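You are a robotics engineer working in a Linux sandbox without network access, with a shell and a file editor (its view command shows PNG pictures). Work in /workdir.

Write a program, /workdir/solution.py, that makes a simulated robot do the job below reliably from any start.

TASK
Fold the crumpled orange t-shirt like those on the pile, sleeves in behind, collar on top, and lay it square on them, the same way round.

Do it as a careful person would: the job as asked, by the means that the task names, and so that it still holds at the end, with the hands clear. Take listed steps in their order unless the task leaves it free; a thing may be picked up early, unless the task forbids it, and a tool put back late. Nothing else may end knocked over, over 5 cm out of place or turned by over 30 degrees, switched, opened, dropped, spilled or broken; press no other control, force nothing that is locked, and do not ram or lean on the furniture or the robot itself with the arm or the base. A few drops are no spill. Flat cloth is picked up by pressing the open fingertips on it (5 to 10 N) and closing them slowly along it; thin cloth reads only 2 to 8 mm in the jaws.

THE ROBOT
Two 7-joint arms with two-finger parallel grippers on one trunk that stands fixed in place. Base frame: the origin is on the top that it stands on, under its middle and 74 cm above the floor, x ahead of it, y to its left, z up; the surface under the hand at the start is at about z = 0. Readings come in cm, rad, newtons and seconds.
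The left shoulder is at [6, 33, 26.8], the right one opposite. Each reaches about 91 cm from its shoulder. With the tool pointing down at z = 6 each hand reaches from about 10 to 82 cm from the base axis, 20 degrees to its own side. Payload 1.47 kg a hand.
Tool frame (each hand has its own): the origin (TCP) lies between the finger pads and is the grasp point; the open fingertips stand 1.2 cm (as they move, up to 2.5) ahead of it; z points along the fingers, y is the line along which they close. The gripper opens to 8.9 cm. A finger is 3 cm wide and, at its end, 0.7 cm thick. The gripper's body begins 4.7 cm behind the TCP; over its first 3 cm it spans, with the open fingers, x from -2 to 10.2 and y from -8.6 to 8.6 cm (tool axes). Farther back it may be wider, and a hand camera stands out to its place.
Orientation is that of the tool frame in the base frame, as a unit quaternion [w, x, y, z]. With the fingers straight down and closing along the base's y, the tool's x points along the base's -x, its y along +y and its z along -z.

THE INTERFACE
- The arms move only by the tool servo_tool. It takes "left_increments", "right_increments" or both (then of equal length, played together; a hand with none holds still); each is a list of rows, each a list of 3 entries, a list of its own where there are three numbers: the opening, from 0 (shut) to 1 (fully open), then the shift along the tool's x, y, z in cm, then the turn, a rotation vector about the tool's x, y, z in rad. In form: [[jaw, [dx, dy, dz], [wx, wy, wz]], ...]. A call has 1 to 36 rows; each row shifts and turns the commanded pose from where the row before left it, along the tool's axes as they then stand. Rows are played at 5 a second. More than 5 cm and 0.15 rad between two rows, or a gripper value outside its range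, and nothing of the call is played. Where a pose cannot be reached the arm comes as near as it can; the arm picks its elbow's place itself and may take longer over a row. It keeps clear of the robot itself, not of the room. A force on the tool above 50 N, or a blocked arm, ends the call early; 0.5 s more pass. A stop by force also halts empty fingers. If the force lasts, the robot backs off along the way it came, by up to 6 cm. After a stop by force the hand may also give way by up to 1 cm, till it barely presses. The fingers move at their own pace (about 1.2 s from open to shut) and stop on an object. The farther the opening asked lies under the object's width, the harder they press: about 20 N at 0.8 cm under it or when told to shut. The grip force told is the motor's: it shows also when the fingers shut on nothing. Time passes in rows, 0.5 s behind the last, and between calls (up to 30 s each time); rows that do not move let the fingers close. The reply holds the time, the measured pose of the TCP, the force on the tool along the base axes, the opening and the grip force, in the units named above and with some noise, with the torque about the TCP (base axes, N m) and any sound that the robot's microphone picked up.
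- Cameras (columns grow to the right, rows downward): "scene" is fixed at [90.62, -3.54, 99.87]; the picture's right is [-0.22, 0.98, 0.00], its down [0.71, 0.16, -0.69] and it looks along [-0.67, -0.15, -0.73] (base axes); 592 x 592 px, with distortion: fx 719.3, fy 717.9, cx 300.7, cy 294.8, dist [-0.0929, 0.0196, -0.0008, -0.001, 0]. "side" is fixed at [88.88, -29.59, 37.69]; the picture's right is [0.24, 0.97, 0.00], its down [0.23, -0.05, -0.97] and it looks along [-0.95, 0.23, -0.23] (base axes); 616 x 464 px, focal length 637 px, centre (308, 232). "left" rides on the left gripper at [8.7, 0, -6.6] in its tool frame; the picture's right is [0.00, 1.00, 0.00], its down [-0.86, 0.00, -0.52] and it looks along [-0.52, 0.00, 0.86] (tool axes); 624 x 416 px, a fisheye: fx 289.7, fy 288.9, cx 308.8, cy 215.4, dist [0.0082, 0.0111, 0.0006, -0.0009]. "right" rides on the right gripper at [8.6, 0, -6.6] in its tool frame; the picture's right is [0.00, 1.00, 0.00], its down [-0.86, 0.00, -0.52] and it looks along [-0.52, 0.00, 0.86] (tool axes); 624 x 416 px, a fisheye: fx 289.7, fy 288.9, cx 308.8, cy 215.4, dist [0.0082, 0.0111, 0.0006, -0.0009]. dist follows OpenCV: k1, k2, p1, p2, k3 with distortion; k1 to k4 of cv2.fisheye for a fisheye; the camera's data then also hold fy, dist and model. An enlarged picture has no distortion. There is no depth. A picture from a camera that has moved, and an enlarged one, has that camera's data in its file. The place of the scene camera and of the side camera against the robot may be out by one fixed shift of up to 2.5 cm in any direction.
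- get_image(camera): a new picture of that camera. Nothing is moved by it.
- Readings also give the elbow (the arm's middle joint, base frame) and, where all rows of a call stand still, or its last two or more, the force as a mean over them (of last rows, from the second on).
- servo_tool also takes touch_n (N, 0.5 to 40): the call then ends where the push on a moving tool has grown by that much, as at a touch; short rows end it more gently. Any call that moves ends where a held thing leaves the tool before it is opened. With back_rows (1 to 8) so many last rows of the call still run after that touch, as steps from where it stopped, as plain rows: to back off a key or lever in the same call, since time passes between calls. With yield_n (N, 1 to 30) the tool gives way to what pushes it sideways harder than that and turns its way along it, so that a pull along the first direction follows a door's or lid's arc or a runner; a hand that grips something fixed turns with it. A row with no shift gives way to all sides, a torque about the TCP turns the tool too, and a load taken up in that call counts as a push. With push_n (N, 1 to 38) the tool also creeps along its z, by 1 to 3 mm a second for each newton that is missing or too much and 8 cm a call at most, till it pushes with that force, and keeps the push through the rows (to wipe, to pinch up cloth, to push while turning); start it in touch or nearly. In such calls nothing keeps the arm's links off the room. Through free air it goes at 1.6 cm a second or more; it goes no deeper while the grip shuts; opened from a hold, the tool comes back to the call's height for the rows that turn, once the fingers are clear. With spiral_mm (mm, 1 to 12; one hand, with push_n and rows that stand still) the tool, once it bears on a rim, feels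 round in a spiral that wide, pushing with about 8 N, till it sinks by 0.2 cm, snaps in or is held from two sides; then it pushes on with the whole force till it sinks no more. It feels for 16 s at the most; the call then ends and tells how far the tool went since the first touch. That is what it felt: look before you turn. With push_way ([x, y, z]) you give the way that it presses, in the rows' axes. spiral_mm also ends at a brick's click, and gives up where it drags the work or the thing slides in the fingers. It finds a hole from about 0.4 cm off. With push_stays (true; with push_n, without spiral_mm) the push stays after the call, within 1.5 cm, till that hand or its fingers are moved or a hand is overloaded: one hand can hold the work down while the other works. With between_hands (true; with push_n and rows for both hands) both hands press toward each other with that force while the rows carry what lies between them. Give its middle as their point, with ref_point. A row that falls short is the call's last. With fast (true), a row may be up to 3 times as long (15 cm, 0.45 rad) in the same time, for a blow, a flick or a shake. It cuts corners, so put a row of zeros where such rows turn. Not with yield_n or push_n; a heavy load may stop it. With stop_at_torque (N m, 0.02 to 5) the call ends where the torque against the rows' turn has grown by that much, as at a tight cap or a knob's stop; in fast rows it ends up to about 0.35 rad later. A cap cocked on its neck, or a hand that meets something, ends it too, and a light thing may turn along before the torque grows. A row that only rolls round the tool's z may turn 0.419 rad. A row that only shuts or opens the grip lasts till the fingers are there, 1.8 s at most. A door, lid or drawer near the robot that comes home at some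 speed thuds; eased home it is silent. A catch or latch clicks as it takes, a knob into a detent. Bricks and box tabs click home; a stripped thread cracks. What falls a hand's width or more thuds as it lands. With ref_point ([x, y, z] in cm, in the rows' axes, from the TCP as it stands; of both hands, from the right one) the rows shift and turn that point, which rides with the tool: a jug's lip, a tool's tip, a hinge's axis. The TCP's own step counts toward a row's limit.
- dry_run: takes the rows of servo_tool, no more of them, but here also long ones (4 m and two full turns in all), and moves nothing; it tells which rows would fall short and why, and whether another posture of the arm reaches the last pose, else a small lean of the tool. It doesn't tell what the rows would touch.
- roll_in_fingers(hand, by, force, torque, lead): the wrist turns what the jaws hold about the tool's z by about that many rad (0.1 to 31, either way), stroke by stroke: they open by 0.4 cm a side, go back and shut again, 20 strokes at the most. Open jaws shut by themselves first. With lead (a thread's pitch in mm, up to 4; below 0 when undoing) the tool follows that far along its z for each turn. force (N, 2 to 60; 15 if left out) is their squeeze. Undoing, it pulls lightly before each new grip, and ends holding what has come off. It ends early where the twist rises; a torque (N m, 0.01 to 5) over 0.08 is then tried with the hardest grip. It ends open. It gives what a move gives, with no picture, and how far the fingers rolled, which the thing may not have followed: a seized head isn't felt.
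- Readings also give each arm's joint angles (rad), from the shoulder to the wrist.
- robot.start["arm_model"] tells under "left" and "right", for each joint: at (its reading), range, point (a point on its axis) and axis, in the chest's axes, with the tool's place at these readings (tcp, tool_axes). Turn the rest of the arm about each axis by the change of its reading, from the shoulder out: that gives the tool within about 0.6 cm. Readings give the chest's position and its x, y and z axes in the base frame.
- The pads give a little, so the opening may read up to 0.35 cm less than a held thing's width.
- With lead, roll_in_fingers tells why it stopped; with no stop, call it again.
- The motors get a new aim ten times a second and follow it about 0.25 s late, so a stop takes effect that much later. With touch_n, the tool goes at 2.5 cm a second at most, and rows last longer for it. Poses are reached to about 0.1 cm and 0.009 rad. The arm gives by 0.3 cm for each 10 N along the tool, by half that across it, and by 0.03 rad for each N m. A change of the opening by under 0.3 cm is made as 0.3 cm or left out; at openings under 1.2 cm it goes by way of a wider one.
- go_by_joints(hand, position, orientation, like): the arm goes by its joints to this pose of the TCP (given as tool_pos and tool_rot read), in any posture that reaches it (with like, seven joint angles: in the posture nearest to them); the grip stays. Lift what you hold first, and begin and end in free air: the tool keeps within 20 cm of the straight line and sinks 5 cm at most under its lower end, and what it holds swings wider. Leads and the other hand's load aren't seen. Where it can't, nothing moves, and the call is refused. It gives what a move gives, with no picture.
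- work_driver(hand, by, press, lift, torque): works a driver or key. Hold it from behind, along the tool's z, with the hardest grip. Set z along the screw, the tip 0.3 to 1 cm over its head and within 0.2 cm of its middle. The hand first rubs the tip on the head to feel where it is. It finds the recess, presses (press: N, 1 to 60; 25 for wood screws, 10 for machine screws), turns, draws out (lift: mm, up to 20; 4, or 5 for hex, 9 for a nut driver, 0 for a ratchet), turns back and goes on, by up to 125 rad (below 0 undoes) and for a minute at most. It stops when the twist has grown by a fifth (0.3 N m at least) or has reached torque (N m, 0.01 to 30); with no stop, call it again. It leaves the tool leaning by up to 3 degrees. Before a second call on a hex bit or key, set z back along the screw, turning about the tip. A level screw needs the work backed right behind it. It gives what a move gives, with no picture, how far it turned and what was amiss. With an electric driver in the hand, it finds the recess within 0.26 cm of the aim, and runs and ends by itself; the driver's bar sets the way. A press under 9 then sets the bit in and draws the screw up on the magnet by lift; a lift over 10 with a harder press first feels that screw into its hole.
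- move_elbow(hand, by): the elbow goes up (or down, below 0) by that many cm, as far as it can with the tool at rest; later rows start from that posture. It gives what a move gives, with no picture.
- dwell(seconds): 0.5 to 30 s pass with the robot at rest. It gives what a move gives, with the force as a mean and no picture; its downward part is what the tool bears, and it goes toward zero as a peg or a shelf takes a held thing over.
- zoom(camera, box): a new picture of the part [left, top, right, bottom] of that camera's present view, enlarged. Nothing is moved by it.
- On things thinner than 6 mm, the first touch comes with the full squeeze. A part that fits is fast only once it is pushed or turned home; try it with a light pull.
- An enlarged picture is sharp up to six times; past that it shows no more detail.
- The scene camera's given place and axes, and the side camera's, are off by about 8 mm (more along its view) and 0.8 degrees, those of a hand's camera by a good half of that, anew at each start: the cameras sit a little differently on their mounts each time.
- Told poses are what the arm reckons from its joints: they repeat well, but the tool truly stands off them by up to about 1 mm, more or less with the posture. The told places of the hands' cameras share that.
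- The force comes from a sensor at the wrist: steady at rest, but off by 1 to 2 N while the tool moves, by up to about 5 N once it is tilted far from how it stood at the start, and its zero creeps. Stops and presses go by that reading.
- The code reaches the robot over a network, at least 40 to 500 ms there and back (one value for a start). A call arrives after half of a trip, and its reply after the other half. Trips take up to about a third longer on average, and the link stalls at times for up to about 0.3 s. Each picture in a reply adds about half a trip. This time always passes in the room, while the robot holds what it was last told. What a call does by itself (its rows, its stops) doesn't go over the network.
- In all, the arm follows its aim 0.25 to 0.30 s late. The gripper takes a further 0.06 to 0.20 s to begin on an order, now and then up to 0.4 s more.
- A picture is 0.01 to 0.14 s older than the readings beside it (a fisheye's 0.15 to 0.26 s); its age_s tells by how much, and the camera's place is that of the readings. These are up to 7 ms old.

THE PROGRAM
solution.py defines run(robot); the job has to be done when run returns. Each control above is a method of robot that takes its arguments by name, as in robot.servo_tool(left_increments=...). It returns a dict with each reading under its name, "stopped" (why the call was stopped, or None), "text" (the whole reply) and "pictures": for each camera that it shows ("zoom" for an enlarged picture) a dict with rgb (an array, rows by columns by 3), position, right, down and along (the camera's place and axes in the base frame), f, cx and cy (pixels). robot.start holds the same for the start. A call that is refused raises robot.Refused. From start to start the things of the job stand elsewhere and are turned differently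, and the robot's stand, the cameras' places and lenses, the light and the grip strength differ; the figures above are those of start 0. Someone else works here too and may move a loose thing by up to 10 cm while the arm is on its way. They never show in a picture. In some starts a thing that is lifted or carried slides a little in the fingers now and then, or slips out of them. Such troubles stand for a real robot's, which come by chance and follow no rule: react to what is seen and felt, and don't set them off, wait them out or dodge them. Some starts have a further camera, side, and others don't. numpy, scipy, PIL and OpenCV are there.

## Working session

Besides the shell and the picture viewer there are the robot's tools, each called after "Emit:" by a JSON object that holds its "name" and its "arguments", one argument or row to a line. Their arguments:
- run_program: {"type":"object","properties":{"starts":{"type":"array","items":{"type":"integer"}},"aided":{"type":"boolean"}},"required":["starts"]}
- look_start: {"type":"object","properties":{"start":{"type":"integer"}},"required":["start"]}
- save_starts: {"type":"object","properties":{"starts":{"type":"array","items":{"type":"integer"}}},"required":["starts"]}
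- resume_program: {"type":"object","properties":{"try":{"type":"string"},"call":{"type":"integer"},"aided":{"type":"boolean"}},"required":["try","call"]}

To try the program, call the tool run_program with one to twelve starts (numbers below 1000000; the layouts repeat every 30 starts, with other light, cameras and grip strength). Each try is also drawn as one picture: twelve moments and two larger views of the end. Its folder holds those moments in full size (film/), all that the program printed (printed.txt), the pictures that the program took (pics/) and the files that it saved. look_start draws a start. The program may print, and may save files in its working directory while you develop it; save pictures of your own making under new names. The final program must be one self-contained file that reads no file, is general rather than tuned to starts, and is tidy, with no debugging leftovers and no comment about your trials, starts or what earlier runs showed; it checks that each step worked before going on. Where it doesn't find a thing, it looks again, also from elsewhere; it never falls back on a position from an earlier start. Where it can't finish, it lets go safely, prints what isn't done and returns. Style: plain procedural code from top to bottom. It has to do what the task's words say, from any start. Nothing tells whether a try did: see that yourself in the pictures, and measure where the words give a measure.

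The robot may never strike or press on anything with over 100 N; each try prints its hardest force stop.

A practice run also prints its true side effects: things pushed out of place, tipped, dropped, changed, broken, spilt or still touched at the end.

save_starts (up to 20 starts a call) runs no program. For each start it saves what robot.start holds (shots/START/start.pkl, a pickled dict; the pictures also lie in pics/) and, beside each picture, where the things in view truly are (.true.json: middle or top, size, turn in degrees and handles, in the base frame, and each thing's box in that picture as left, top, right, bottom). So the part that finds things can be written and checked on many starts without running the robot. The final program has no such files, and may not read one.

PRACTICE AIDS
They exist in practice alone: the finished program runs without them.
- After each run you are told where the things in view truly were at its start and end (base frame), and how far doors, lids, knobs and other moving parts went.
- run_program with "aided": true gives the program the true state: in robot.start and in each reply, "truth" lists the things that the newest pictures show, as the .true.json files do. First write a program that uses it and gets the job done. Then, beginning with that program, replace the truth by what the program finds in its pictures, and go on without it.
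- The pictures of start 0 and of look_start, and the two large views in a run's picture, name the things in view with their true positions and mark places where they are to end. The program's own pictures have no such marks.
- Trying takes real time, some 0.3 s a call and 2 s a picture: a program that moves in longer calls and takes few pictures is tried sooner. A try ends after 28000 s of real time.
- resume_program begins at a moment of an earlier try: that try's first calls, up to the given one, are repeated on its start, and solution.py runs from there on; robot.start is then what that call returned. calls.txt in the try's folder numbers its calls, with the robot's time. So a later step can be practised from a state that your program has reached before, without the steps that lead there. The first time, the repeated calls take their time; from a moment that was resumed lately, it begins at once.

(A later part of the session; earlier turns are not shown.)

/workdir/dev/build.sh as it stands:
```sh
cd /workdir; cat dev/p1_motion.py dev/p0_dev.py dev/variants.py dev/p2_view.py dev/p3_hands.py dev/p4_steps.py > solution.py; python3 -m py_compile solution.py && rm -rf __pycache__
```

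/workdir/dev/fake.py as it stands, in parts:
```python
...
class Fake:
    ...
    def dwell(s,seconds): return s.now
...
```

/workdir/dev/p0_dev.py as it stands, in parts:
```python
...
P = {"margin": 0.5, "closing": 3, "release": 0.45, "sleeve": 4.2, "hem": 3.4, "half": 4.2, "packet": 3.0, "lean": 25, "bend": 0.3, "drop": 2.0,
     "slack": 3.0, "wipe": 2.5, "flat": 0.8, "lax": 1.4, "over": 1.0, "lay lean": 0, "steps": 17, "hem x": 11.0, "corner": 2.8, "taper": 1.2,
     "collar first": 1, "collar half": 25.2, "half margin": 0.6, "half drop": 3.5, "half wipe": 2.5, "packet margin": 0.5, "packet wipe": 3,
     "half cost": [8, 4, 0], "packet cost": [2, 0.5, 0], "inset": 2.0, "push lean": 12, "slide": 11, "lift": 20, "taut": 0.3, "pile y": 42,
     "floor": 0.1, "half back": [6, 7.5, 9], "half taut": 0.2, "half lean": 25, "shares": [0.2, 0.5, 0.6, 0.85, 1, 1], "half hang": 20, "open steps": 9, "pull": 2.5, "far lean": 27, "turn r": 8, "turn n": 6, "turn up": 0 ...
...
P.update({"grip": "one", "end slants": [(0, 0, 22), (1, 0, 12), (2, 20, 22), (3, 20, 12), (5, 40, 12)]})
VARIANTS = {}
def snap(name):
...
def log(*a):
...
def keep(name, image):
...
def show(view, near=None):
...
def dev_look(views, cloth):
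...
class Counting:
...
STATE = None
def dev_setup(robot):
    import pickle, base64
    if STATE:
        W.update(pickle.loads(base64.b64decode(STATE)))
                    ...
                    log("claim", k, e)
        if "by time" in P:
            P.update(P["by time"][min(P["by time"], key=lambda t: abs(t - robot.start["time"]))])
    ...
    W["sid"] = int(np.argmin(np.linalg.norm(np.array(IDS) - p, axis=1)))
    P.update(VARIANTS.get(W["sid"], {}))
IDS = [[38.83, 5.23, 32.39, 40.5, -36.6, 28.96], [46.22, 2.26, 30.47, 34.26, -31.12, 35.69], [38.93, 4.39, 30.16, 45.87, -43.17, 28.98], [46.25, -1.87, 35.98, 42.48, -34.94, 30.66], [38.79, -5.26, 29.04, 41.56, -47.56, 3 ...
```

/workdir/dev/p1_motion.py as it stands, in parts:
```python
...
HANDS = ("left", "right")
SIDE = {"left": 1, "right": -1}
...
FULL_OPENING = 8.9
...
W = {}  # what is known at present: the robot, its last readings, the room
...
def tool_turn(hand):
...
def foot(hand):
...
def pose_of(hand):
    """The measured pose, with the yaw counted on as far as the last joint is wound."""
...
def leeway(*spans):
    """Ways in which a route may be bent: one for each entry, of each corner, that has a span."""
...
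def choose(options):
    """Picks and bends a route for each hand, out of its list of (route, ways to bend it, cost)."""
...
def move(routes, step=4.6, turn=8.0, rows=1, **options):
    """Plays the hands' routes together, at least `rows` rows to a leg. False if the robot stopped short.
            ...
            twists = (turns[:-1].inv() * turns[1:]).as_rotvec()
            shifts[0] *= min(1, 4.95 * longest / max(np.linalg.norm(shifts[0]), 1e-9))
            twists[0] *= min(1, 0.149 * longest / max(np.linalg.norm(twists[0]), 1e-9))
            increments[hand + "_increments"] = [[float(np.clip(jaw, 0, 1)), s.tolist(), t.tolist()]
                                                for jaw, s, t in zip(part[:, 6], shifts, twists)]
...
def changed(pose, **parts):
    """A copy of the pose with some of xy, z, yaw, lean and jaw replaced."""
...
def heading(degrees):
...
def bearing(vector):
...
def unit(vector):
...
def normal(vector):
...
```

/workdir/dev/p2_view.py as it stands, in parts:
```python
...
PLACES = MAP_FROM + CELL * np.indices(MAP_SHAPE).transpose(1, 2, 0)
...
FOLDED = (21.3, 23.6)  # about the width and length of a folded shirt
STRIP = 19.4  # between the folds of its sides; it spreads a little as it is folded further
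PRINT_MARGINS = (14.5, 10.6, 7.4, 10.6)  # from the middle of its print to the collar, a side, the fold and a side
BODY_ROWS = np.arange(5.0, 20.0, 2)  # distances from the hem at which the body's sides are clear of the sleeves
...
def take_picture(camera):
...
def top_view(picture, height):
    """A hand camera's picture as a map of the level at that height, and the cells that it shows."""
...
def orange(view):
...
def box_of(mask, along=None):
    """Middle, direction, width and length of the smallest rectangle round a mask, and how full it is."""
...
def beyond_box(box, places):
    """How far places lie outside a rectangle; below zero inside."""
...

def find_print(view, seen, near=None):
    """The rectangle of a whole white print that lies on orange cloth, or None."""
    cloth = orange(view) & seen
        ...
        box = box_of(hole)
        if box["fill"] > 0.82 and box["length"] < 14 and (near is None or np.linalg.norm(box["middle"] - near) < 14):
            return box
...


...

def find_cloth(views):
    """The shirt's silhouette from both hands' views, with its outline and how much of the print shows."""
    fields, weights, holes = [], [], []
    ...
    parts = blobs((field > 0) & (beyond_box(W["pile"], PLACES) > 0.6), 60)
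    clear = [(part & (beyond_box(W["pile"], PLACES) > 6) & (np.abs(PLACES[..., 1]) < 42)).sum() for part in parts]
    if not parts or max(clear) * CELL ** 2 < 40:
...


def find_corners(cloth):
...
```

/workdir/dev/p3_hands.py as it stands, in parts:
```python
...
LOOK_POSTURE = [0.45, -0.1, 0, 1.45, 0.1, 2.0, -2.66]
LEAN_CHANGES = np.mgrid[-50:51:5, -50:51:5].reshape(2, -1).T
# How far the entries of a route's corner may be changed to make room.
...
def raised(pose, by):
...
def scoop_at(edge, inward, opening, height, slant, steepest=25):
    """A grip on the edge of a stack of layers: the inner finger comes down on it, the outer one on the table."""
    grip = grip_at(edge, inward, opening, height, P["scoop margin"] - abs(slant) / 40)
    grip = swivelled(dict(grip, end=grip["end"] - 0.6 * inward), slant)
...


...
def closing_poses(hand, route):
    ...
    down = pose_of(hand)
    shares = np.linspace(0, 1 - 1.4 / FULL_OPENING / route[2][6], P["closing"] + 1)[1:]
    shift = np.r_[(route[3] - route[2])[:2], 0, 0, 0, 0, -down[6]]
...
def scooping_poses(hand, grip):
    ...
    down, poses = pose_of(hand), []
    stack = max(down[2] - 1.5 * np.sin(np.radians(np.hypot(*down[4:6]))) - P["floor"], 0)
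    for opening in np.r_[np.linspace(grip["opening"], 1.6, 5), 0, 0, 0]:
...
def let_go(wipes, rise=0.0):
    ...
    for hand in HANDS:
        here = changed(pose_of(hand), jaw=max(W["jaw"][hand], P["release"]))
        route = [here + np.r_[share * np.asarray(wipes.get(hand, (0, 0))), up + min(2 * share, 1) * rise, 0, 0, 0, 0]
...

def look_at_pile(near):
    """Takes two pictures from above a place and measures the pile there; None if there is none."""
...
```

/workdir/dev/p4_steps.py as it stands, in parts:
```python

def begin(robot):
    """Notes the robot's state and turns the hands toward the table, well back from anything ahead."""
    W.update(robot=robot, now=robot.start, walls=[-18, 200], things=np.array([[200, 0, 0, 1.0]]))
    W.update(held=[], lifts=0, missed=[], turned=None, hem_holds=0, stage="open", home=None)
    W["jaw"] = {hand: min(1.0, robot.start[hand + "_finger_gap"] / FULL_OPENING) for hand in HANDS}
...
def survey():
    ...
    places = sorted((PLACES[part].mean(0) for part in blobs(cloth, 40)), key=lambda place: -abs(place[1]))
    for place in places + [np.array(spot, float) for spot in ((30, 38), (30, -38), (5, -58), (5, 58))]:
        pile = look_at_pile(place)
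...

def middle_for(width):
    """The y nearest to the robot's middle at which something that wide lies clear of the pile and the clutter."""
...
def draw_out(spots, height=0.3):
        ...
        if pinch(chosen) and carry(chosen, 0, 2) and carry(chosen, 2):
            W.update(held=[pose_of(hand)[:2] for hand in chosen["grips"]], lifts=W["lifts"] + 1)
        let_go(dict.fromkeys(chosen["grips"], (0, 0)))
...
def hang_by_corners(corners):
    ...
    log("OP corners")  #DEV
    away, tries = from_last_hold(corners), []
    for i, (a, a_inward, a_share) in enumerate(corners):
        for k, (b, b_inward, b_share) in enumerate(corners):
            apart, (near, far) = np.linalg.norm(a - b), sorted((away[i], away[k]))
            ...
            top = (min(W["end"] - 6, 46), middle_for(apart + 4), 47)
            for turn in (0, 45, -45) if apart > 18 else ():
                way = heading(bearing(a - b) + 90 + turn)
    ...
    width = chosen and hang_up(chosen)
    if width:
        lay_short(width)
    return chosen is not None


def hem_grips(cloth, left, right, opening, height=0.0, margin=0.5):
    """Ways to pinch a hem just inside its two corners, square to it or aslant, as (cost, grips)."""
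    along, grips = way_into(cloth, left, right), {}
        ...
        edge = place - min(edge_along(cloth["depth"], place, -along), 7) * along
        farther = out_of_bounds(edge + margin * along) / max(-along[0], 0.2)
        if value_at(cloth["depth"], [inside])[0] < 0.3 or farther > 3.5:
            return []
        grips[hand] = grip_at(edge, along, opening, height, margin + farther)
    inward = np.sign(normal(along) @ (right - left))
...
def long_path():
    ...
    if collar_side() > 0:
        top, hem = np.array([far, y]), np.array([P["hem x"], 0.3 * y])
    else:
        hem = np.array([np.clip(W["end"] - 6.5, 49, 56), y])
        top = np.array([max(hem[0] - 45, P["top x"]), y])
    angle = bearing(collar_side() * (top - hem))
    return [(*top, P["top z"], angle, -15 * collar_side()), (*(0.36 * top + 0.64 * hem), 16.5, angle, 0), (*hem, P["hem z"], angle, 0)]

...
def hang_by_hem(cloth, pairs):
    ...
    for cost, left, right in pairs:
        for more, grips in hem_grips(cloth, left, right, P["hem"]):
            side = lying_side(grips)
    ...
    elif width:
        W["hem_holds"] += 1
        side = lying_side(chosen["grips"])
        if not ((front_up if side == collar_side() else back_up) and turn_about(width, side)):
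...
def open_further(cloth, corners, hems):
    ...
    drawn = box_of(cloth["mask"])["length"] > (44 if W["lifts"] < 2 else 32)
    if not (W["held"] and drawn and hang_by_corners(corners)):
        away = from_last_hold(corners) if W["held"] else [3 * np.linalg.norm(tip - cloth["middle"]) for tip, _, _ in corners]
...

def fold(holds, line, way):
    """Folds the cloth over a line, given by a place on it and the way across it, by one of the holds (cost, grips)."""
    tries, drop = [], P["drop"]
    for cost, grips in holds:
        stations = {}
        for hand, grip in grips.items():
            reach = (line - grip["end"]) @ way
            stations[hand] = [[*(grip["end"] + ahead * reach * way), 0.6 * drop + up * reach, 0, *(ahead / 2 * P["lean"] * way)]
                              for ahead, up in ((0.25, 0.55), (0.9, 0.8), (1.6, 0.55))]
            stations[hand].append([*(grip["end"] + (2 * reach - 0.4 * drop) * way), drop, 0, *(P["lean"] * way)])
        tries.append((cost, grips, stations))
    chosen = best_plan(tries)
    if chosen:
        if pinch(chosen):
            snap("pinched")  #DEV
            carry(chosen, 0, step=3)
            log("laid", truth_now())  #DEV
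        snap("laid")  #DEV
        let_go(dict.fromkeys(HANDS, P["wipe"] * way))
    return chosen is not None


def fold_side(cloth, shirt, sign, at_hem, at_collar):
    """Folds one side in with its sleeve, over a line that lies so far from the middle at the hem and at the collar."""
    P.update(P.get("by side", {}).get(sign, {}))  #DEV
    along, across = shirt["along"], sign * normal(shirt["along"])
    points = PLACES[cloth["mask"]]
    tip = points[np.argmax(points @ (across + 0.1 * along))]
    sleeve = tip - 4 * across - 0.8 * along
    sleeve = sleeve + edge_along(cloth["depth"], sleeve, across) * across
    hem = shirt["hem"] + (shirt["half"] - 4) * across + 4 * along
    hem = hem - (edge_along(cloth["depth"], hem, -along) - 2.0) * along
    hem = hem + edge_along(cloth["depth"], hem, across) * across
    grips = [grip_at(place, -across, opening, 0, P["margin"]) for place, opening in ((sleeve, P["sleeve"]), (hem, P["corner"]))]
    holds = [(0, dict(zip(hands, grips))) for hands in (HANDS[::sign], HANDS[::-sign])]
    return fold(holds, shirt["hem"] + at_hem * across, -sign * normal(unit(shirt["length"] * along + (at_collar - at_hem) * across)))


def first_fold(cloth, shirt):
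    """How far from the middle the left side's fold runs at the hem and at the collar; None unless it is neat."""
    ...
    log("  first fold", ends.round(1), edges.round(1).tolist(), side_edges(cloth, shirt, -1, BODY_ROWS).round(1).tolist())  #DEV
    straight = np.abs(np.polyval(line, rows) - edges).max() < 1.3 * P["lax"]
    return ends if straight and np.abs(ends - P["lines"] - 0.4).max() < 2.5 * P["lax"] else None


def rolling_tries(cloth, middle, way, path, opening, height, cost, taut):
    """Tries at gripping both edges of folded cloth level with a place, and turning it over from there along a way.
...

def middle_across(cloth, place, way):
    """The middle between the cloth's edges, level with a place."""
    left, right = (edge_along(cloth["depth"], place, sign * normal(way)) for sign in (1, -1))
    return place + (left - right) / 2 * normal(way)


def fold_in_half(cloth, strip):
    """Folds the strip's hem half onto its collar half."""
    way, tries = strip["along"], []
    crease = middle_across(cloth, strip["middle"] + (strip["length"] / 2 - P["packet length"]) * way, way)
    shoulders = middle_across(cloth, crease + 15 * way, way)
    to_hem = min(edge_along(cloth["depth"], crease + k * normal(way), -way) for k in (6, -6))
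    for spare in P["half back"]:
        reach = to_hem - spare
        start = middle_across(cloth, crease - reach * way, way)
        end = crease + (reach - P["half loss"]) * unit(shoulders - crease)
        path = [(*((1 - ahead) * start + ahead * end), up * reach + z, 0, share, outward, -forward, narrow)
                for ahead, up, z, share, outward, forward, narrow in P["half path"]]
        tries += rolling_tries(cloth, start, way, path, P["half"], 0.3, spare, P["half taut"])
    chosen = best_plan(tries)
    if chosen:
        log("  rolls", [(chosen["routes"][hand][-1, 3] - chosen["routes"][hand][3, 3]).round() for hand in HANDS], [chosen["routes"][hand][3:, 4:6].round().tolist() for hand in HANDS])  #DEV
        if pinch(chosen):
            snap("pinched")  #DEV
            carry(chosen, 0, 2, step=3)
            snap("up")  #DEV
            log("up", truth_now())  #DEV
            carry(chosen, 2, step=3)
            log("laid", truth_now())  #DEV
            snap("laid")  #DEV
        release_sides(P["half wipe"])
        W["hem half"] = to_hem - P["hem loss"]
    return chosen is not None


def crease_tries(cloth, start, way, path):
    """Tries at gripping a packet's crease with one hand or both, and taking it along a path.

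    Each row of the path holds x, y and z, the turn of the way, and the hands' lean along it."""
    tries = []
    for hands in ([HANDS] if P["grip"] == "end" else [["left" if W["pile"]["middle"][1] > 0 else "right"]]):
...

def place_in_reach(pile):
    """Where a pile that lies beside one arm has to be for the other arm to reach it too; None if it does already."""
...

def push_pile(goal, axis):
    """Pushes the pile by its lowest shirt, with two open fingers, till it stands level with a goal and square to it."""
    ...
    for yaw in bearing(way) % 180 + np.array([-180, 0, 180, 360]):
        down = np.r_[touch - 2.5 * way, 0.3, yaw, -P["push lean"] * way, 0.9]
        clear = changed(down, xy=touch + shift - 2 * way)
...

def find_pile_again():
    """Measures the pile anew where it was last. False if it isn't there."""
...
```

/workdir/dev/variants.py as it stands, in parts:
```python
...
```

```bash
cd /workdir; cp dev/p4_steps.py dev/p4_042.py; python3 - <<'E'
import re
def sub(s,a,b,n=1):
    assert s.count(a)>=1,(a,)
    if n==1: assert s.count(a)==1,(a,s.count(a))
    return s.replace(a,b)
def cut(s,a,b,new):
    i=s.index(a); j=s.index(b,i) if b else len(s); return s[:i]+new+s[j:]

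# ---- p1
s=open('dev/p1_motion.py').read()
s=sub(s,'''            shifts[0] *= min(1, 4.95 * longest / max(np.linalg.norm(shifts[0]), 1e-9))
            twists[0] *= min(1, 0.149 * longest / max(np.linalg.norm(twists[0]), 1e-9))
''','''            shifts /= np.maximum(np.linalg.norm(shifts, axis=1, keepdims=True) / (4.99 * longest), 1)
            twists /= np.maximum(np.linalg.norm(twists, axis=1, keepdims=True) / (0.1499 * longest), 1)
''')
open('dev/p1_motion.py','w').write(s)

# ---- p2
s=open('dev/p2_view.py').read()
s=sub(s,'''STRIP = 19.4  # between the folds of its sides; it spreads a little as it is folded further
''','')
s=sub(s,'''def find_print(view, seen, near=None):
    """The rectangle of a whole white print that lies on orange cloth, or None."""''','''def sticks_out(mask, box):
    """How far any part of a folded shirt's silhouette juts out past the rest of its side or of its crease."""
    offsets, excess = PLACES[mask] - box["middle"], []
    for out in (normal(box["along"]), -normal(box["along"]), -box["along"]):
        rows = np.round(offsets @ normal(out))
        reaches = [(offsets @ out)[rows == row].max() for row in np.unique(rows)]
        excess.append(max(reaches) - np.median(reaches))
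    return max(excess)


def find_print(view, seen, near):
    """The rectangle of a whole white print that lies on orange cloth near a place, or None."""''')
s=sub(s,'''(near is None or np.linalg.norm(box["middle"] - near) < 14)''','''np.linalg.norm(box["middle"] - near) < 15''')
s=sub(s,'''def find_cloth(views):
    """The shirt's silhouette from both hands' views, with its outline and how much of the print shows."""''','''def pile_has_moved(views):
    """Whether the views show bare table where the rim of the pile should be."""
    rim = np.abs(beyond_box(W["pile"], PLACES) + 1.8) < 0.6
    bare = np.all([~orange(view) | ~seen for view, seen in views], 0) & np.any([seen for _, seen in views], 0)
    return (rim & bare).sum() > 0.25 * rim.sum()


def find_cloth(views, within=42):
    """The shirt's silhouette from two views, with its outline and how much of the print shows; None if it isn't
    on the table, at most so far to the side."""''')
s=sub(s,'''np.abs(PLACES[..., 1]) < 42)).sum()''','''np.abs(PLACES[..., 1]) < within)).sum()''')
open('dev/p2_view.py','w').write(s)

# ---- p3
s=open('dev/p3_hands.py').read()
s=sub(s,'''    grip = grip_at(edge, inward, opening, height, P["scoop margin"] - abs(slant) / 40)''','''    grip = grip_at(edge, inward, opening, height, -0.6 - abs(slant) / 40)''')
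s=sub(s,'P["closing"] + 1)','4)')
s=sub(s,'- P["floor"], 0)','- 0.1, 0)')
s=sub(s,'P["release"]','RELEASE')
s=sub(s,'''LEAN_CHANGES =''','''RELEASE = 0.45  # how far the jaws open to let go of cloth
LEAN_CHANGES =''')
s=cut(s,'def look_at_pile(near):',None,'''def look_down_on(place):
    """Two pictures from above a place, taken by the nearer hand; None if it can't get there."""
    hand, other = HANDS if place[1] > 0 else HANDS[::-1]
    options = []
    for yaw in range(-60, 421, 30):
        way = heading(yaw)
        a, b = (np.r_[place + 6 * way + k * normal(way), 37, yaw, 16 * way, 1] for k in (6, -6))
        via = changed((pose_of(hand) + a) / 2, xy=(36, 0.8 * place[1]))
        options.append(([via, a, b], leeway(FREE, FIXED, FIXED), abs(yaw - pose_of(hand)[3]) / 200))
    chosen = choose({hand: options, other: aside_routes(other, 3)})
    log("  pile look %.1f" % chosen["room"], chosen["explain"], chosen["routes"][hand][1].round())  #DEV
    pictures = []
    for legs in (slice(0, 2), slice(2, 3)):
        routes = {each: chosen["routes"][each][legs] for each in HANDS}
        if chosen["room"] < 0 or not move(routes, step=9, turn=18, fast=True):
            return None
        W["now"] = W["robot"].dwell(seconds=0.5)
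        pictures.append(take_picture(hand))
    return pictures


def look_at_pile(near):
    """Measures the pile from above; None if none is seen near that place."""
    pictures = look_down_on(near)
    pile = pictures and measure_pile(pictures, near)
    log("pile", pile and {k: np.round(v, 2).tolist() for k, v in pile.items() if k not in ("rough", "mask")})  #DEV
    pictures and keep("pile", show(top_view(pictures[0], pile["top"] if pile else 4)[0], near))  #DEV
    return pile
''')
open('dev/p3_hands.py','w').write(s)

# ---- p4
s=open('dev/p4_steps.py').read()
s=sub(s,'''

def begin(robot):''','''

SIDE_FOLDS = np.array([8.6, 10.2])  # how far from the middle the sides are folded, at the hem and at the collar
COLLAR_HALF = 24.1  # from the collar to where the strip is folded in half
ASIDE = np.array([(30.0, 38), (30, -38), (5, -58), (5, 58)])  # further places to look at
STEPS = 50  # at the most; each is a look at the shirt and the handling that follows from it


def begin(robot):''')
s=sub(s,'''    W.update(held=[], lifts=0, missed=[], turned=None, hem_holds=0, stage="open", home=None)''',
'''    W.update(stage="open", shirt=None, held=[], missed=[], turned=None, lifts=0, hangs=0, hem_holds=0)
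    W.update(home=None, slid_out=False)''')
s=sub(s,'''    for place in places + [np.array(spot, float) for spot in ((30, 38), (30, -38), (5, -58), (5, 58))]:''','''    for place in places + list(ASIDE):''')
s=sub(s,'''def middle_for(width):''','''def look_for_shirt():
    """The shirt as it lies on the table, or None. Unless it was taken to the pile, it is sought to the sides too."""
    views = [top_view(picture, 0.5) for picture in look()]
    if pile_has_moved(views):
        log("PILE MOVED?")  #DEV
        pile = look_at_pile(W["pile"]["middle"])
        go_look()
        if pile:
            note_things(dict(W["pile"], **pile["rough"]), W["clutter"])
    cloth = find_cloth(views)
    dev_look(views, cloth)  #DEV
    for place in ASIDE:
        if cloth is None and W["stage"] != "on pile":
            pictures = look_down_on(place)
            cloth = pictures and find_cloth([top_view(picture, 0.5) for picture in pictures], 70)
            go_look()
    return cloth


def middle_for(width):''')
s=sub(s,'''lifts=W["lifts"] + 1)''','''lifts=W["lifts"] + 1, hangs=0)''')
s=sub(s,'''    away, tries = from_last_hold(corners), []
''','''    away, tries = from_last_hold(corners), []
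    fresh = [np.linalg.norm(tip - W["held"], axis=1).min() > 7.5 for tip, _, _ in corners]
''')
s=sub(s,'''if apart > 18 else ():''','''if apart > 18 and (fresh[i] or fresh[k]) else ():''')
s=sub(s,'''    if width:
        lay_short(width)
    return chosen is not None


def hem_grips(cloth, left, right, opening, height=0.0, margin=0.5):''','''    if width:
        lay_short(width)
    W["hangs"] += 1
    return chosen is not None


def hem_grips(cloth, left, right):''')
s=sub(s,'''out_of_bounds(edge + margin * along)''','''out_of_bounds(edge + 0.5 * along)''')
s=sub(s,'''grip_at(edge, along, opening, height, margin + farther)''','''grip_at(edge, along, 3.4, 0, 0.5 + farther)''')
s=sub(s,'''hem_grips(cloth, left, right, P["hem"])''','''hem_grips(cloth, left, right)''')
s=sub(s,'P["hem x"]','9.7'); s=sub(s,'P["top x"]','7')
s=sub(s,'''    return [(*top, P["top z"], angle, -15 * collar_side()), (*(0.36 * top + 0.64 * hem), 16.5, angle, 0), (*hem, P["hem z"], angle, 0)]''',
'''    return [(*top, 45, angle, -15 * collar_side()), (*(0.36 * top + 0.64 * hem), 16.5, angle, 0), (*hem, 2, angle, 0)]''')
s=sub(s,'''        W["hem_holds"] += 1
''','''        W.update(hem_holds=W["hem_holds"] + 1, hangs=0)
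''')
s=cut(s,'''    if not (W["held"] and drawn and hang_by_corners(corners)):''','def fold(holds','''    if not (W["held"] and drawn and W["hangs"] < 5 and hang_by_corners(corners)):
        away = (from_last_hold(corners) if W["held"]
                else [3 * np.linalg.norm(tip - cloth["middle"]) for tip, _, _ in corners])
        spots = [(24 * share - far, tip + 3.2 * inward, inward) for (tip, inward, share), far in zip(corners, away)]
        deepest = PLACES.reshape(-1, 2)[np.argmax(cloth["depth"])]
        twisted = drawn and W["lifts"] % 2 and W["lifts"] > 2
        draw_out(spots + [(-10 if twisted else 10, deepest, np.array([1.0, 0]))])
    W["hem_holds"] = 0


''')
s=cut(s,'def fold(holds','def first_fold(','''def fold(holds, line, way):
    """Folds the cloth over a line, given by a place on it and the way across it. False if no hold has room for that."""
    tries = []
    for grips in holds:
        stations = {}
        for hand, grip in grips.items():
            reach = (line - grip["end"]) @ way
            stations[hand] = [[*(grip["end"] + ahead * reach * way), 1.2 + up * reach, 0, *(12.5 * ahead * way)]
                              for ahead, up in ((0.25, 0.55), (0.9, 0.8), (1.6, 0.55))]
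            stations[hand].append([*(grip["end"] + (2 * reach - 0.8) * way), 2, 0, *(25 * way)])
        tries.append((0, grips, stations))
    chosen = best_plan(tries)
    if chosen:
        if pinch(chosen):
            carry(chosen, 0, step=3)
        let_go(dict.fromkeys(HANDS, 2.5 * way))
    return chosen is not None


def fold_side(cloth, shirt, sign, at_hem, at_collar):
    """Folds one side in with its sleeve, over a line that lies so far from the middle at the hem and at the collar."""
    along, across = shirt["along"], sign * normal(shirt["along"])
    points = PLACES[cloth["mask"]]
    tip = points[np.argmax(points @ (across + 0.1 * along))]
    sleeve = tip - 4 * across - 0.8 * along
    sleeve = sleeve + edge_along(cloth["depth"], sleeve, across) * across
    hem = shirt["hem"] + (shirt["half"] - 4) * across + 4 * along
    hem = hem - (edge_along(cloth["depth"], hem, -along) - 2.0) * along
    hem = hem + edge_along(cloth["depth"], hem, across) * across
    grips = grip_at(sleeve, -across, 2.6), grip_at(hem, -across, 2.0)
    holds = [dict(zip(hands, grips)) for hands in (HANDS[::sign], HANDS[::-sign])]
    line = unit(shirt["length"] * along + (at_collar - at_hem) * across)
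    return fold(holds, shirt["hem"] + at_hem * across, -sign * normal(line))


''')
s=sub(s,'''< 1.3 * P["lax"]''','< 1.8'); s=sub(s,'''np.abs(ends - P["lines"] - 0.4).max() < 2.5 * P["lax"]''','''np.abs(ends - SIDE_FOLDS - 0.4).max() < 3.5''')
s=cut(s,'def rolling_tries(','def place_in_reach(','''def middle_across(cloth, place, way):
    """The middle between the cloth's edges, level with a place."""
    left, right = (edge_along(cloth["depth"], place, sign * normal(way)) for sign in (1, -1))
    return place + (left - right) / 2 * normal(way)


def side_tries(cloth, middle, way, path, cost):
    """Tries at gripping both edges of a strip level with a place, and taking them along a path.

    Each row of the path holds x, y and z, and the hands' lean along the way."""
    signs = {hand: SIDE[hand] * np.sign(way[0]) for hand in HANDS}
    outs = {hand: signs[hand] * normal(way) for hand in HANDS}
    edges = {hand: middle + edge_along(cloth["depth"], middle, outs[hand]) * outs[hand] for hand in HANDS}
    half = np.linalg.norm(edges["left"] - edges["right"]) / 2 - 1.6
    cost, tries = cost + 5 * max(out_of_bounds(edge) for edge in edges.values()), []
    for slants, outward in (((0, 0), 15), ((0, 0), 10), ((25, 0), 15), ((0, 25), 15), ((25, 25), 15), ((25, 25), 10)):
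        grips = {hand: scoop_at(edges[hand], -outs[hand], 2.8, 0.3, signs[hand] * slant)
                 for hand, slant in zip(HANDS, slants)}
        stations = {hand: [[*((x, y) + half * out), z, 0, *(outward * out + forward * way)] for x, y, z, forward in path]
                    for hand, out in outs.items()}
        tries.append((cost + sum(slants) / 12.5 + (15 - outward) / 3, grips, stations))
    return tries


def fold_in_half(cloth, strip):
    """Folds the strip's hem half onto its collar half. False if there is no room for that."""
    way, tries = strip["along"], []
    crease = middle_across(cloth, strip["middle"] + (strip["length"] / 2 - COLLAR_HALF) * way, way)
    shoulders = middle_across(cloth, crease + 15 * way, way)
    to_hem = min(edge_along(cloth["depth"], crease + k * normal(way), -way) for k in (6, -6))
    for spare in (2.2, 3, 4, 5.5, 7):
        reach = to_hem - spare
        start = middle_across(cloth, crease - reach * way, way)
        end = crease + (reach - 3) * unit(shoulders - crease)
        path = [(*(start + ahead * (end - start)), up * reach + z, forward)
                for ahead, up, z, forward in ((0.12, 0.55, 1, 15), (0.45, 0.8, 1, 35), (0.8, 0.55, 2, 45), (1, 0, 3.5, 48))]
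        tries += side_tries(cloth, start, way, path, spare)
    chosen = best_plan(tries)
    if chosen:
        log("  half", [chosen["routes"][hand][2:, 3:6].round().tolist() for hand in HANDS])  #DEV
        if pinch(chosen) and carry(chosen, 0, 2, step=3):
            carry(chosen, 2, step=3)
        out = unit((pose_of("left") - pose_of("right"))[:2])
        slope = max(abs(tool_turn(hand).apply([0, 1, 0])[2]) for hand in HANDS)
        let_go({hand: 0.3 * SIDE[hand] * out for hand in HANDS}, RELEASE * FULL_OPENING / 2 * slope)
    return chosen is not None


def crease_tries(cloth, start, way, path):
    """Tries at gripping a packet's crease near both its ends, and taking it along a path.

    Each row of the path holds x, y and z, the turn of the way, and the hands' lean along it."""
    tries = []
    for cost, slant, steepest in ((0, 0, 22), (1, 0, 12), (2, 20, 22), (3, 20, 12), (5, 40, 12)):
        grips, stations = {}, {}
        for hand in HANDS:
            sign = SIDE[hand] * np.sign(way[0])
            out, inside = sign * normal(way), start + 2 * way
            inside = inside + (edge_along(cloth["depth"], inside, out) - 2.6) * out
            edge = inside - edge_along(cloth["depth"], inside, -way) * way
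            grips[hand] = scoop_at(edge, way, 3.4, 1.0, -sign * slant, steepest)
            half, stations[hand] = (grips[hand]["end"] - start) @ out, []
            for k, (x, y, z, turn, forward) in enumerate(path):
                aside, ahead = heading(bearing(out) + turn), heading(bearing(way) + turn)
                stations[hand].append([*((x, y) + half * aside), z, turn + min(k / 2, 1) * sign * slant,
                                       *(15 * aside + forward * ahead)])
        tries.append((cost, grips, stations))
    return tries


def put_on_pile(cloth, packet):
    """Lifts the folded shirt by its crease and lays it on the pile, collar first and front up. False without room."""
    pile = W["pile"]
    way, onward, level = packet["along"], -pile["along"], pile["top"]
    free = packet["length"] - 2.8
    start = middle_across(cloth, packet["middle"] + (packet["length"] / 2 - free) * way, way)
    turn = (bearing(onward) - bearing(way) + 180) % 360 - 180
    end = pile["middle"] + (packet["length"] / 2 - 2.4) * onward
    over, high = end - (free + 1.2) * onward, level + free + 6
    log("  free %.1f of %.1f" % (free, packet["length"]), "turn", turn)  #DEV
    path = [(*(start + 0.2 * free * way), 0.55 * free + 1, 0, 0), (*(start + 0.75 * free * way), free + 1, 0, 10),
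            (*(start + 0.9 * free * way), high, 0, 10), (max(over[0], 28), (start[1] + over[1]) / 2, high, turn / 2, 10),
            (*over, high - 2, turn, 10), (*over, level + free + 1.5, turn, 15),
            (*(end - 0.8 * free * onward), level + 0.82 * free + 1.5, turn, 25),
            (*(end - 0.35 * free * onward), level + 0.45 * free + 2.5, turn, 45), (*end, level + 4, turn, 52)]
    chosen = best_plan(crease_tries(cloth, start, way, path))
    if chosen is None:
        return False
    log("  place", [chosen["routes"][hand][[2, 3, 6, -1], 3:6].round().tolist() for hand in HANDS])  #DEV
    held = pinch(chosen)
    if held and all(carry(chosen, *legs, step=3.5) and not W["slipped"] for legs in ((0, 3), (3, 5))):
        if carry(chosen, 5, step=2.5):
            move({hand: raised(pose_of(hand), -2.5) for hand in HANDS}, step=0.5, touch_n=2)
    elif held:
        move({hand: chosen["routes"][hand][6:2:-1] for hand in HANDS}, step=3)
    let_go(dict.fromkeys(HANDS, 2.5 * onward), 1.0)
    return True


''')
s=cut(s,'def place_in_reach(','def push_pile(','')
s=sub(s,'P["push lean"]','12')
s=cut(s,'def find_pile_again(',None,'''def slide_pile(place, axes):
    """Slides the pile to a place, along one of the base's axes and then the other. Gives its last measure, or None."""
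    seen = None
    for axis in axes:
        for _ in range(3):
            pushed = push_pile(dict(W["home"], middle=place), axis)
            seen = look_at_pile(W["pile"]["middle"])
            if seen:
                note_things(dict(W["pile"], **{key: seen[key] for key in ("middle", "along")}), W["clutter"])
            if pushed:
                break
    return seen


def fetch_pile():
    """Measures the pile anew, and slides it out if only one arm reaches it where it stands. False if it isn't seen."""
    pile = look_at_pile(W["pile"]["middle"])
    if pile and (abs(pile["middle"][1]) > 46 or pile["middle"][0] < 24):
        note_things(pile, W["clutter"])
        W.update(home=W["home"] or pile, slid_out=True)
        x, y = pile["middle"]
        pile = slide_pile(np.array([max(x, min(31, W["end"] - 25)), np.clip(y, -33, 33)]), (0, 1))
    if pile:
        note_things(pile, W["clutter"])
    return pile is not None


def return_pile():
    """Slides the pile back to where it stood, clear of the arm's foot. Gives its last measure, or None."""
    x, y = W["home"]["middle"]
    W["slid_out"] = False
    return slide_pile(np.array([x, np.sign(y) * max(abs(y), min(abs(y) + 2.5, 55))]), (1, 0))


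def put_away():
    """Lays the folded shirt on the pile. False if that can't be done from where they lie."""
    if not fetch_pile():
        return False
    cloth = find_cloth([top_view(picture, 1.2) for picture in look()])
    return cloth is not None and put_on_pile(cloth, box_of(cloth["mask"], W["shirt"]["along"]))


def is_square(seen, pile):
    """Whether the pile, seen with the shirt on it, still is a rectangle of its size with nothing sticking out."""
    seen and log("  square? growth %.1f %.1f fill %.2f out %.1f" % (seen["length"] - pile["length"], seen["width"] - pile["width"], seen["fill"], sticks_out(seen["mask"], seen)))  #DEV
    return (seen is not None and seen["length"] < pile["length"] + 3 and seen["width"] < pile["width"] + 2.7
            and seen["fill"] > 0.85 and sticks_out(seen["mask"], seen) < 1.5)


def lies_neatly(seen, pile):
    """Whether the shirt lies square on the pile and the same way round, with its whole print showing in the middle."""
    if not is_square(seen, pile):
        return False
    axes = np.array([pile["along"], normal(pile["along"])])
    growth = np.array([seen["length"] - pile["length"], seen["width"] - pile["width"]])
    edges = np.abs(axes @ (seen["middle"] - pile["middle"])) + growth / 2
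    mark = axes @ (seen["mark"] - pile["mark"])
    log("  neat? edges", edges.round(1), "mark", mark.round(1), "rise %.1f turn %.0f" % (seen["top"] - pile["top"], np.degrees(np.arccos(min(1, seen["rough"]["along"] @ pile["rough"]["along"])))))  #DEV
    return (edges.max() < 2.4 and -0.5 < mark[0] < 5 and abs(mark[1]) < 2.3
            and seen["rough"]["along"] @ pile["rough"]["along"] > 0.98)


def check_pile(steps_left):
    """Looks at the shirt on the pile, and takes it off again unless it lies there neatly. True if it does."""
    pile = W["pile"]
    seen = look_at_pile(pile["middle"])
    if seen and seen["top"] < pile["top"] + 1:
        W["stage"] = "open"
        return False
    neat = lies_neatly(seen, pile)
    if W["slid_out"]:
        neat = is_square(return_pile(), pile) and neat
    if not neat and steps_left > 11:
        go_look()
        middle, along = W["pile"]["middle"], W["pile"]["along"]
        draw_out([(k, middle + (5 - 4 * k) * along, along) for k in range(3)], pile["top"] + 2)
    return neat


def is_packet(cloth, box):
    log("  packet? out %.1f" % sticks_out(cloth["mask"], box))  #DEV
    return (18.6 < box["width"] < 23 and 20.8 < box["length"] < 26 and box["fill"] > 0.86
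            and sticks_out(cloth["mask"], box) < 1.4)


def is_strip(box, shirt):
    return 18.2 < box["width"] < 24.4 and -2.5 < box["length"] - shirt["length"] < 4 and box["fill"] > 0.82


def fold_further(cloth):
    """Checks what the last step of folding has left, and takes the next one, or that one again where the grip missed.

    False if the shirt doesn't lie as it should."""
    stage, shirt = W["stage"], W["shirt"]
    box = box_of(cloth["mask"], shirt["along"])
    if stage in ("halved", "on pile") and is_packet(cloth, box):
        W["stage"] = "on pile"
        return put_away()
    if stage in ("both sides", "halved") and is_strip(box, shirt):
        W["stage"] = "halved"
        return fold_in_half(cloth, box)
    ends = first_fold(cloth, shirt) if stage in ("one side", "both sides") and box["width"] > 26 else None
    W["stage"] = "both sides"
    return ends is not None and fold_side(cloth, shirt, -1, *(SIDE_FOLDS + np.clip(SIDE_FOLDS + 0.4 - ends, -1, 1)))


def next_step(cloth):
    """Takes the next step toward a folded shirt on the pile. A fold that went wrong is opened and begun again."""
    may_fold = len(W["missed"]) < 5
    if may_fold and W["stage"] != "open" and fold_further(cloth):
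        return
    W["stage"] = "open"
    if W["slid_out"]:
        return_pile()
        return
    corners = find_corners(cloth)
    hems = find_hems(cloth, corners)
    shirt = measure_flat(cloth, *hems[0][1:]) if may_fold and hems and cloth["print"] < 6 else None
    if shirt and shirt["along"][0] * collar_side() > 0.93 and fold_side(cloth, shirt, 1, *SIDE_FOLDS):
        W.update(stage="one side", shirt=shirt, held=[], lifts=0, hangs=0, hem_holds=0)
    else:
        open_further(cloth, corners, hems)


def fold_and_stack():
    """Works on the shirt step by step. Gives what is not done, or None."""
    for steps_left in range(STEPS, 0, -1):
        cloth = look_for_shirt()
        if W["stage"] == P.get("stop"): return  #DEV
        if cloth:
            next_step(cloth)
        elif W["stage"] != "on pile":
            return "the shirt is nowhere to be seen"
        elif check_pile(steps_left):
            return None
        elif steps_left <= 11 and W["stage"] == "on pile":
            return "the shirt lies on the pile, but not neatly"
    return "the shirt is not folded and on the pile"


def run(robot):
    try:
        if dev_setup(robot): return dev_resume()  #DEV
        robot = Counting(robot)  #DEV
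        begin(robot)
        undone = fold_and_stack() if survey() else "the pile of folded shirts was not found"
        if W["slid_out"]:
            return_pile()
    except robot.Refused as refusal:
        undone = "the robot refused a call (%s)" % refusal
        let_go(dict.fromkeys(HANDS, (0, 0)))
    go_look()
    if W["home"] and np.linalg.norm(W["pile"]["middle"] - W["home"]["middle"]) > 4.5:
        print("Not done: the pile is not back in its place.")
    print("Not done: %s." % undone if undone else "The shirt lies folded on the pile.")
''')
open('dev/p4_steps.py','w').write(s)

s=open('dev/p0_dev.py').read()
s=cut(s,'P = {','VARIANTS = {}','P = {}\n')
s=sub(s,'''def dev_setup(robot):
    import pickle, base64
''','''def dev_resume():
    print(fold_and_stack()); W["slid_out"] and return_pile(); go_look()
def dev_setup(robot):
    import pickle, base64
    globals().update(P.get("globals", {}))
''')
s=sub(s,'''        if "by time" in P:''','''        globals().update(P.get("globals", {}))
        if "by time" in P:''')
s=sub(s,'''    P.update(VARIANTS.get(W["sid"], {}))''','''    P.update(VARIANTS.get(W["sid"], {}))
    globals().update(P.get("globals", {}))''')
open('dev/p0_dev.py','w').write(s)
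E
echo 'P.update({"globals":{"STEPS":30}})' > dev/variants.py; sh dev/build.sh; grep -n 'P\[' solution.py | cut -c1-120; python3 -m pyflakes solution.py 2>&1 | head
```

```text
359:            for k, v in enumerate(P["claim"]):
361:                    os.close(os.open("/tmp/claim_%s_%d" % (P["tag"], k), os.O_CREAT | os.O_EXCL)); P.update(v); log(
366:            P.update(P["by time"][min(P["by time"], key=lambda t: abs(t - robot.start["time"]))])
python3.13: No module named pyflakes
```

```bash
cd /workdir; ls dev; wc -l dev/p*.py solution.py; cat dev/build.sh; cat dev/variants.py
```

```text
a.png
a.py
b.png
big.py
bk.py
build.sh
c.png
cam.py
data.pkl
data.py
e1.py
e2.py
e3.py
end.py
ex.py
fake.py
kin.py
lib0.py
lk.py
m_left.png
m_right.png
m_scene.png
mont.py
off.py
p0_041.py
p0_dev.py
p1_motion.py
p2_029.py
p2_old.py
p2_view.py
p3_029.py
p3_030.py
p3_036.py
p3_041.py
p3_hands.py
p3_old.py
p4_029.py
p4_030.py
p4_036.py
p4_041.py
p4_042.py
p4_e1.py
p4_foldhold.py
p4_old.py
p4_spread.py
p4_steps.py
piles.json
replay.py
rows.py
scan.py
sheet.py
snaps.py
state.py
sum.py
synth.py
t.py
tr.py
v.sh
variants.py
why.py
x1.py
zs.py
    94 dev/p0_041.py
    85 dev/p0_dev.py
   288 dev/p1_motion.py
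   233 dev/p2_029.py
   217 dev/p2_old.py
   270 dev/p2_view.py
   242 dev/p3_029.py
   244 dev/p3_030.py
   244 dev/p3_036.py
   244 dev/p3_041.py
   251 dev/p3_hands.py
   185 dev/p3_old.py
   539 dev/p4_029.py
   556 dev/p4_030.py
   632 dev/p4_036.py
   650 dev/p4_041.py
   607 dev/p4_042.py
   606 dev/p4_e1.py
   464 dev/p4_foldhold.py
   363 dev/p4_old.py
   500 dev/p4_spread.py
   641 dev/p4_steps.py
  1536 solution.py
  9691 total
cd /workdir; cat dev/p1_motion.py dev/p0_dev.py dev/variants.py dev/p2_view.py dev/p3_hands.py dev/p4_steps.py > solution.py; python3 -m py_compile solution.py && rm -rf __pycache__
P.update({"globals":{"STEPS":30}})
```

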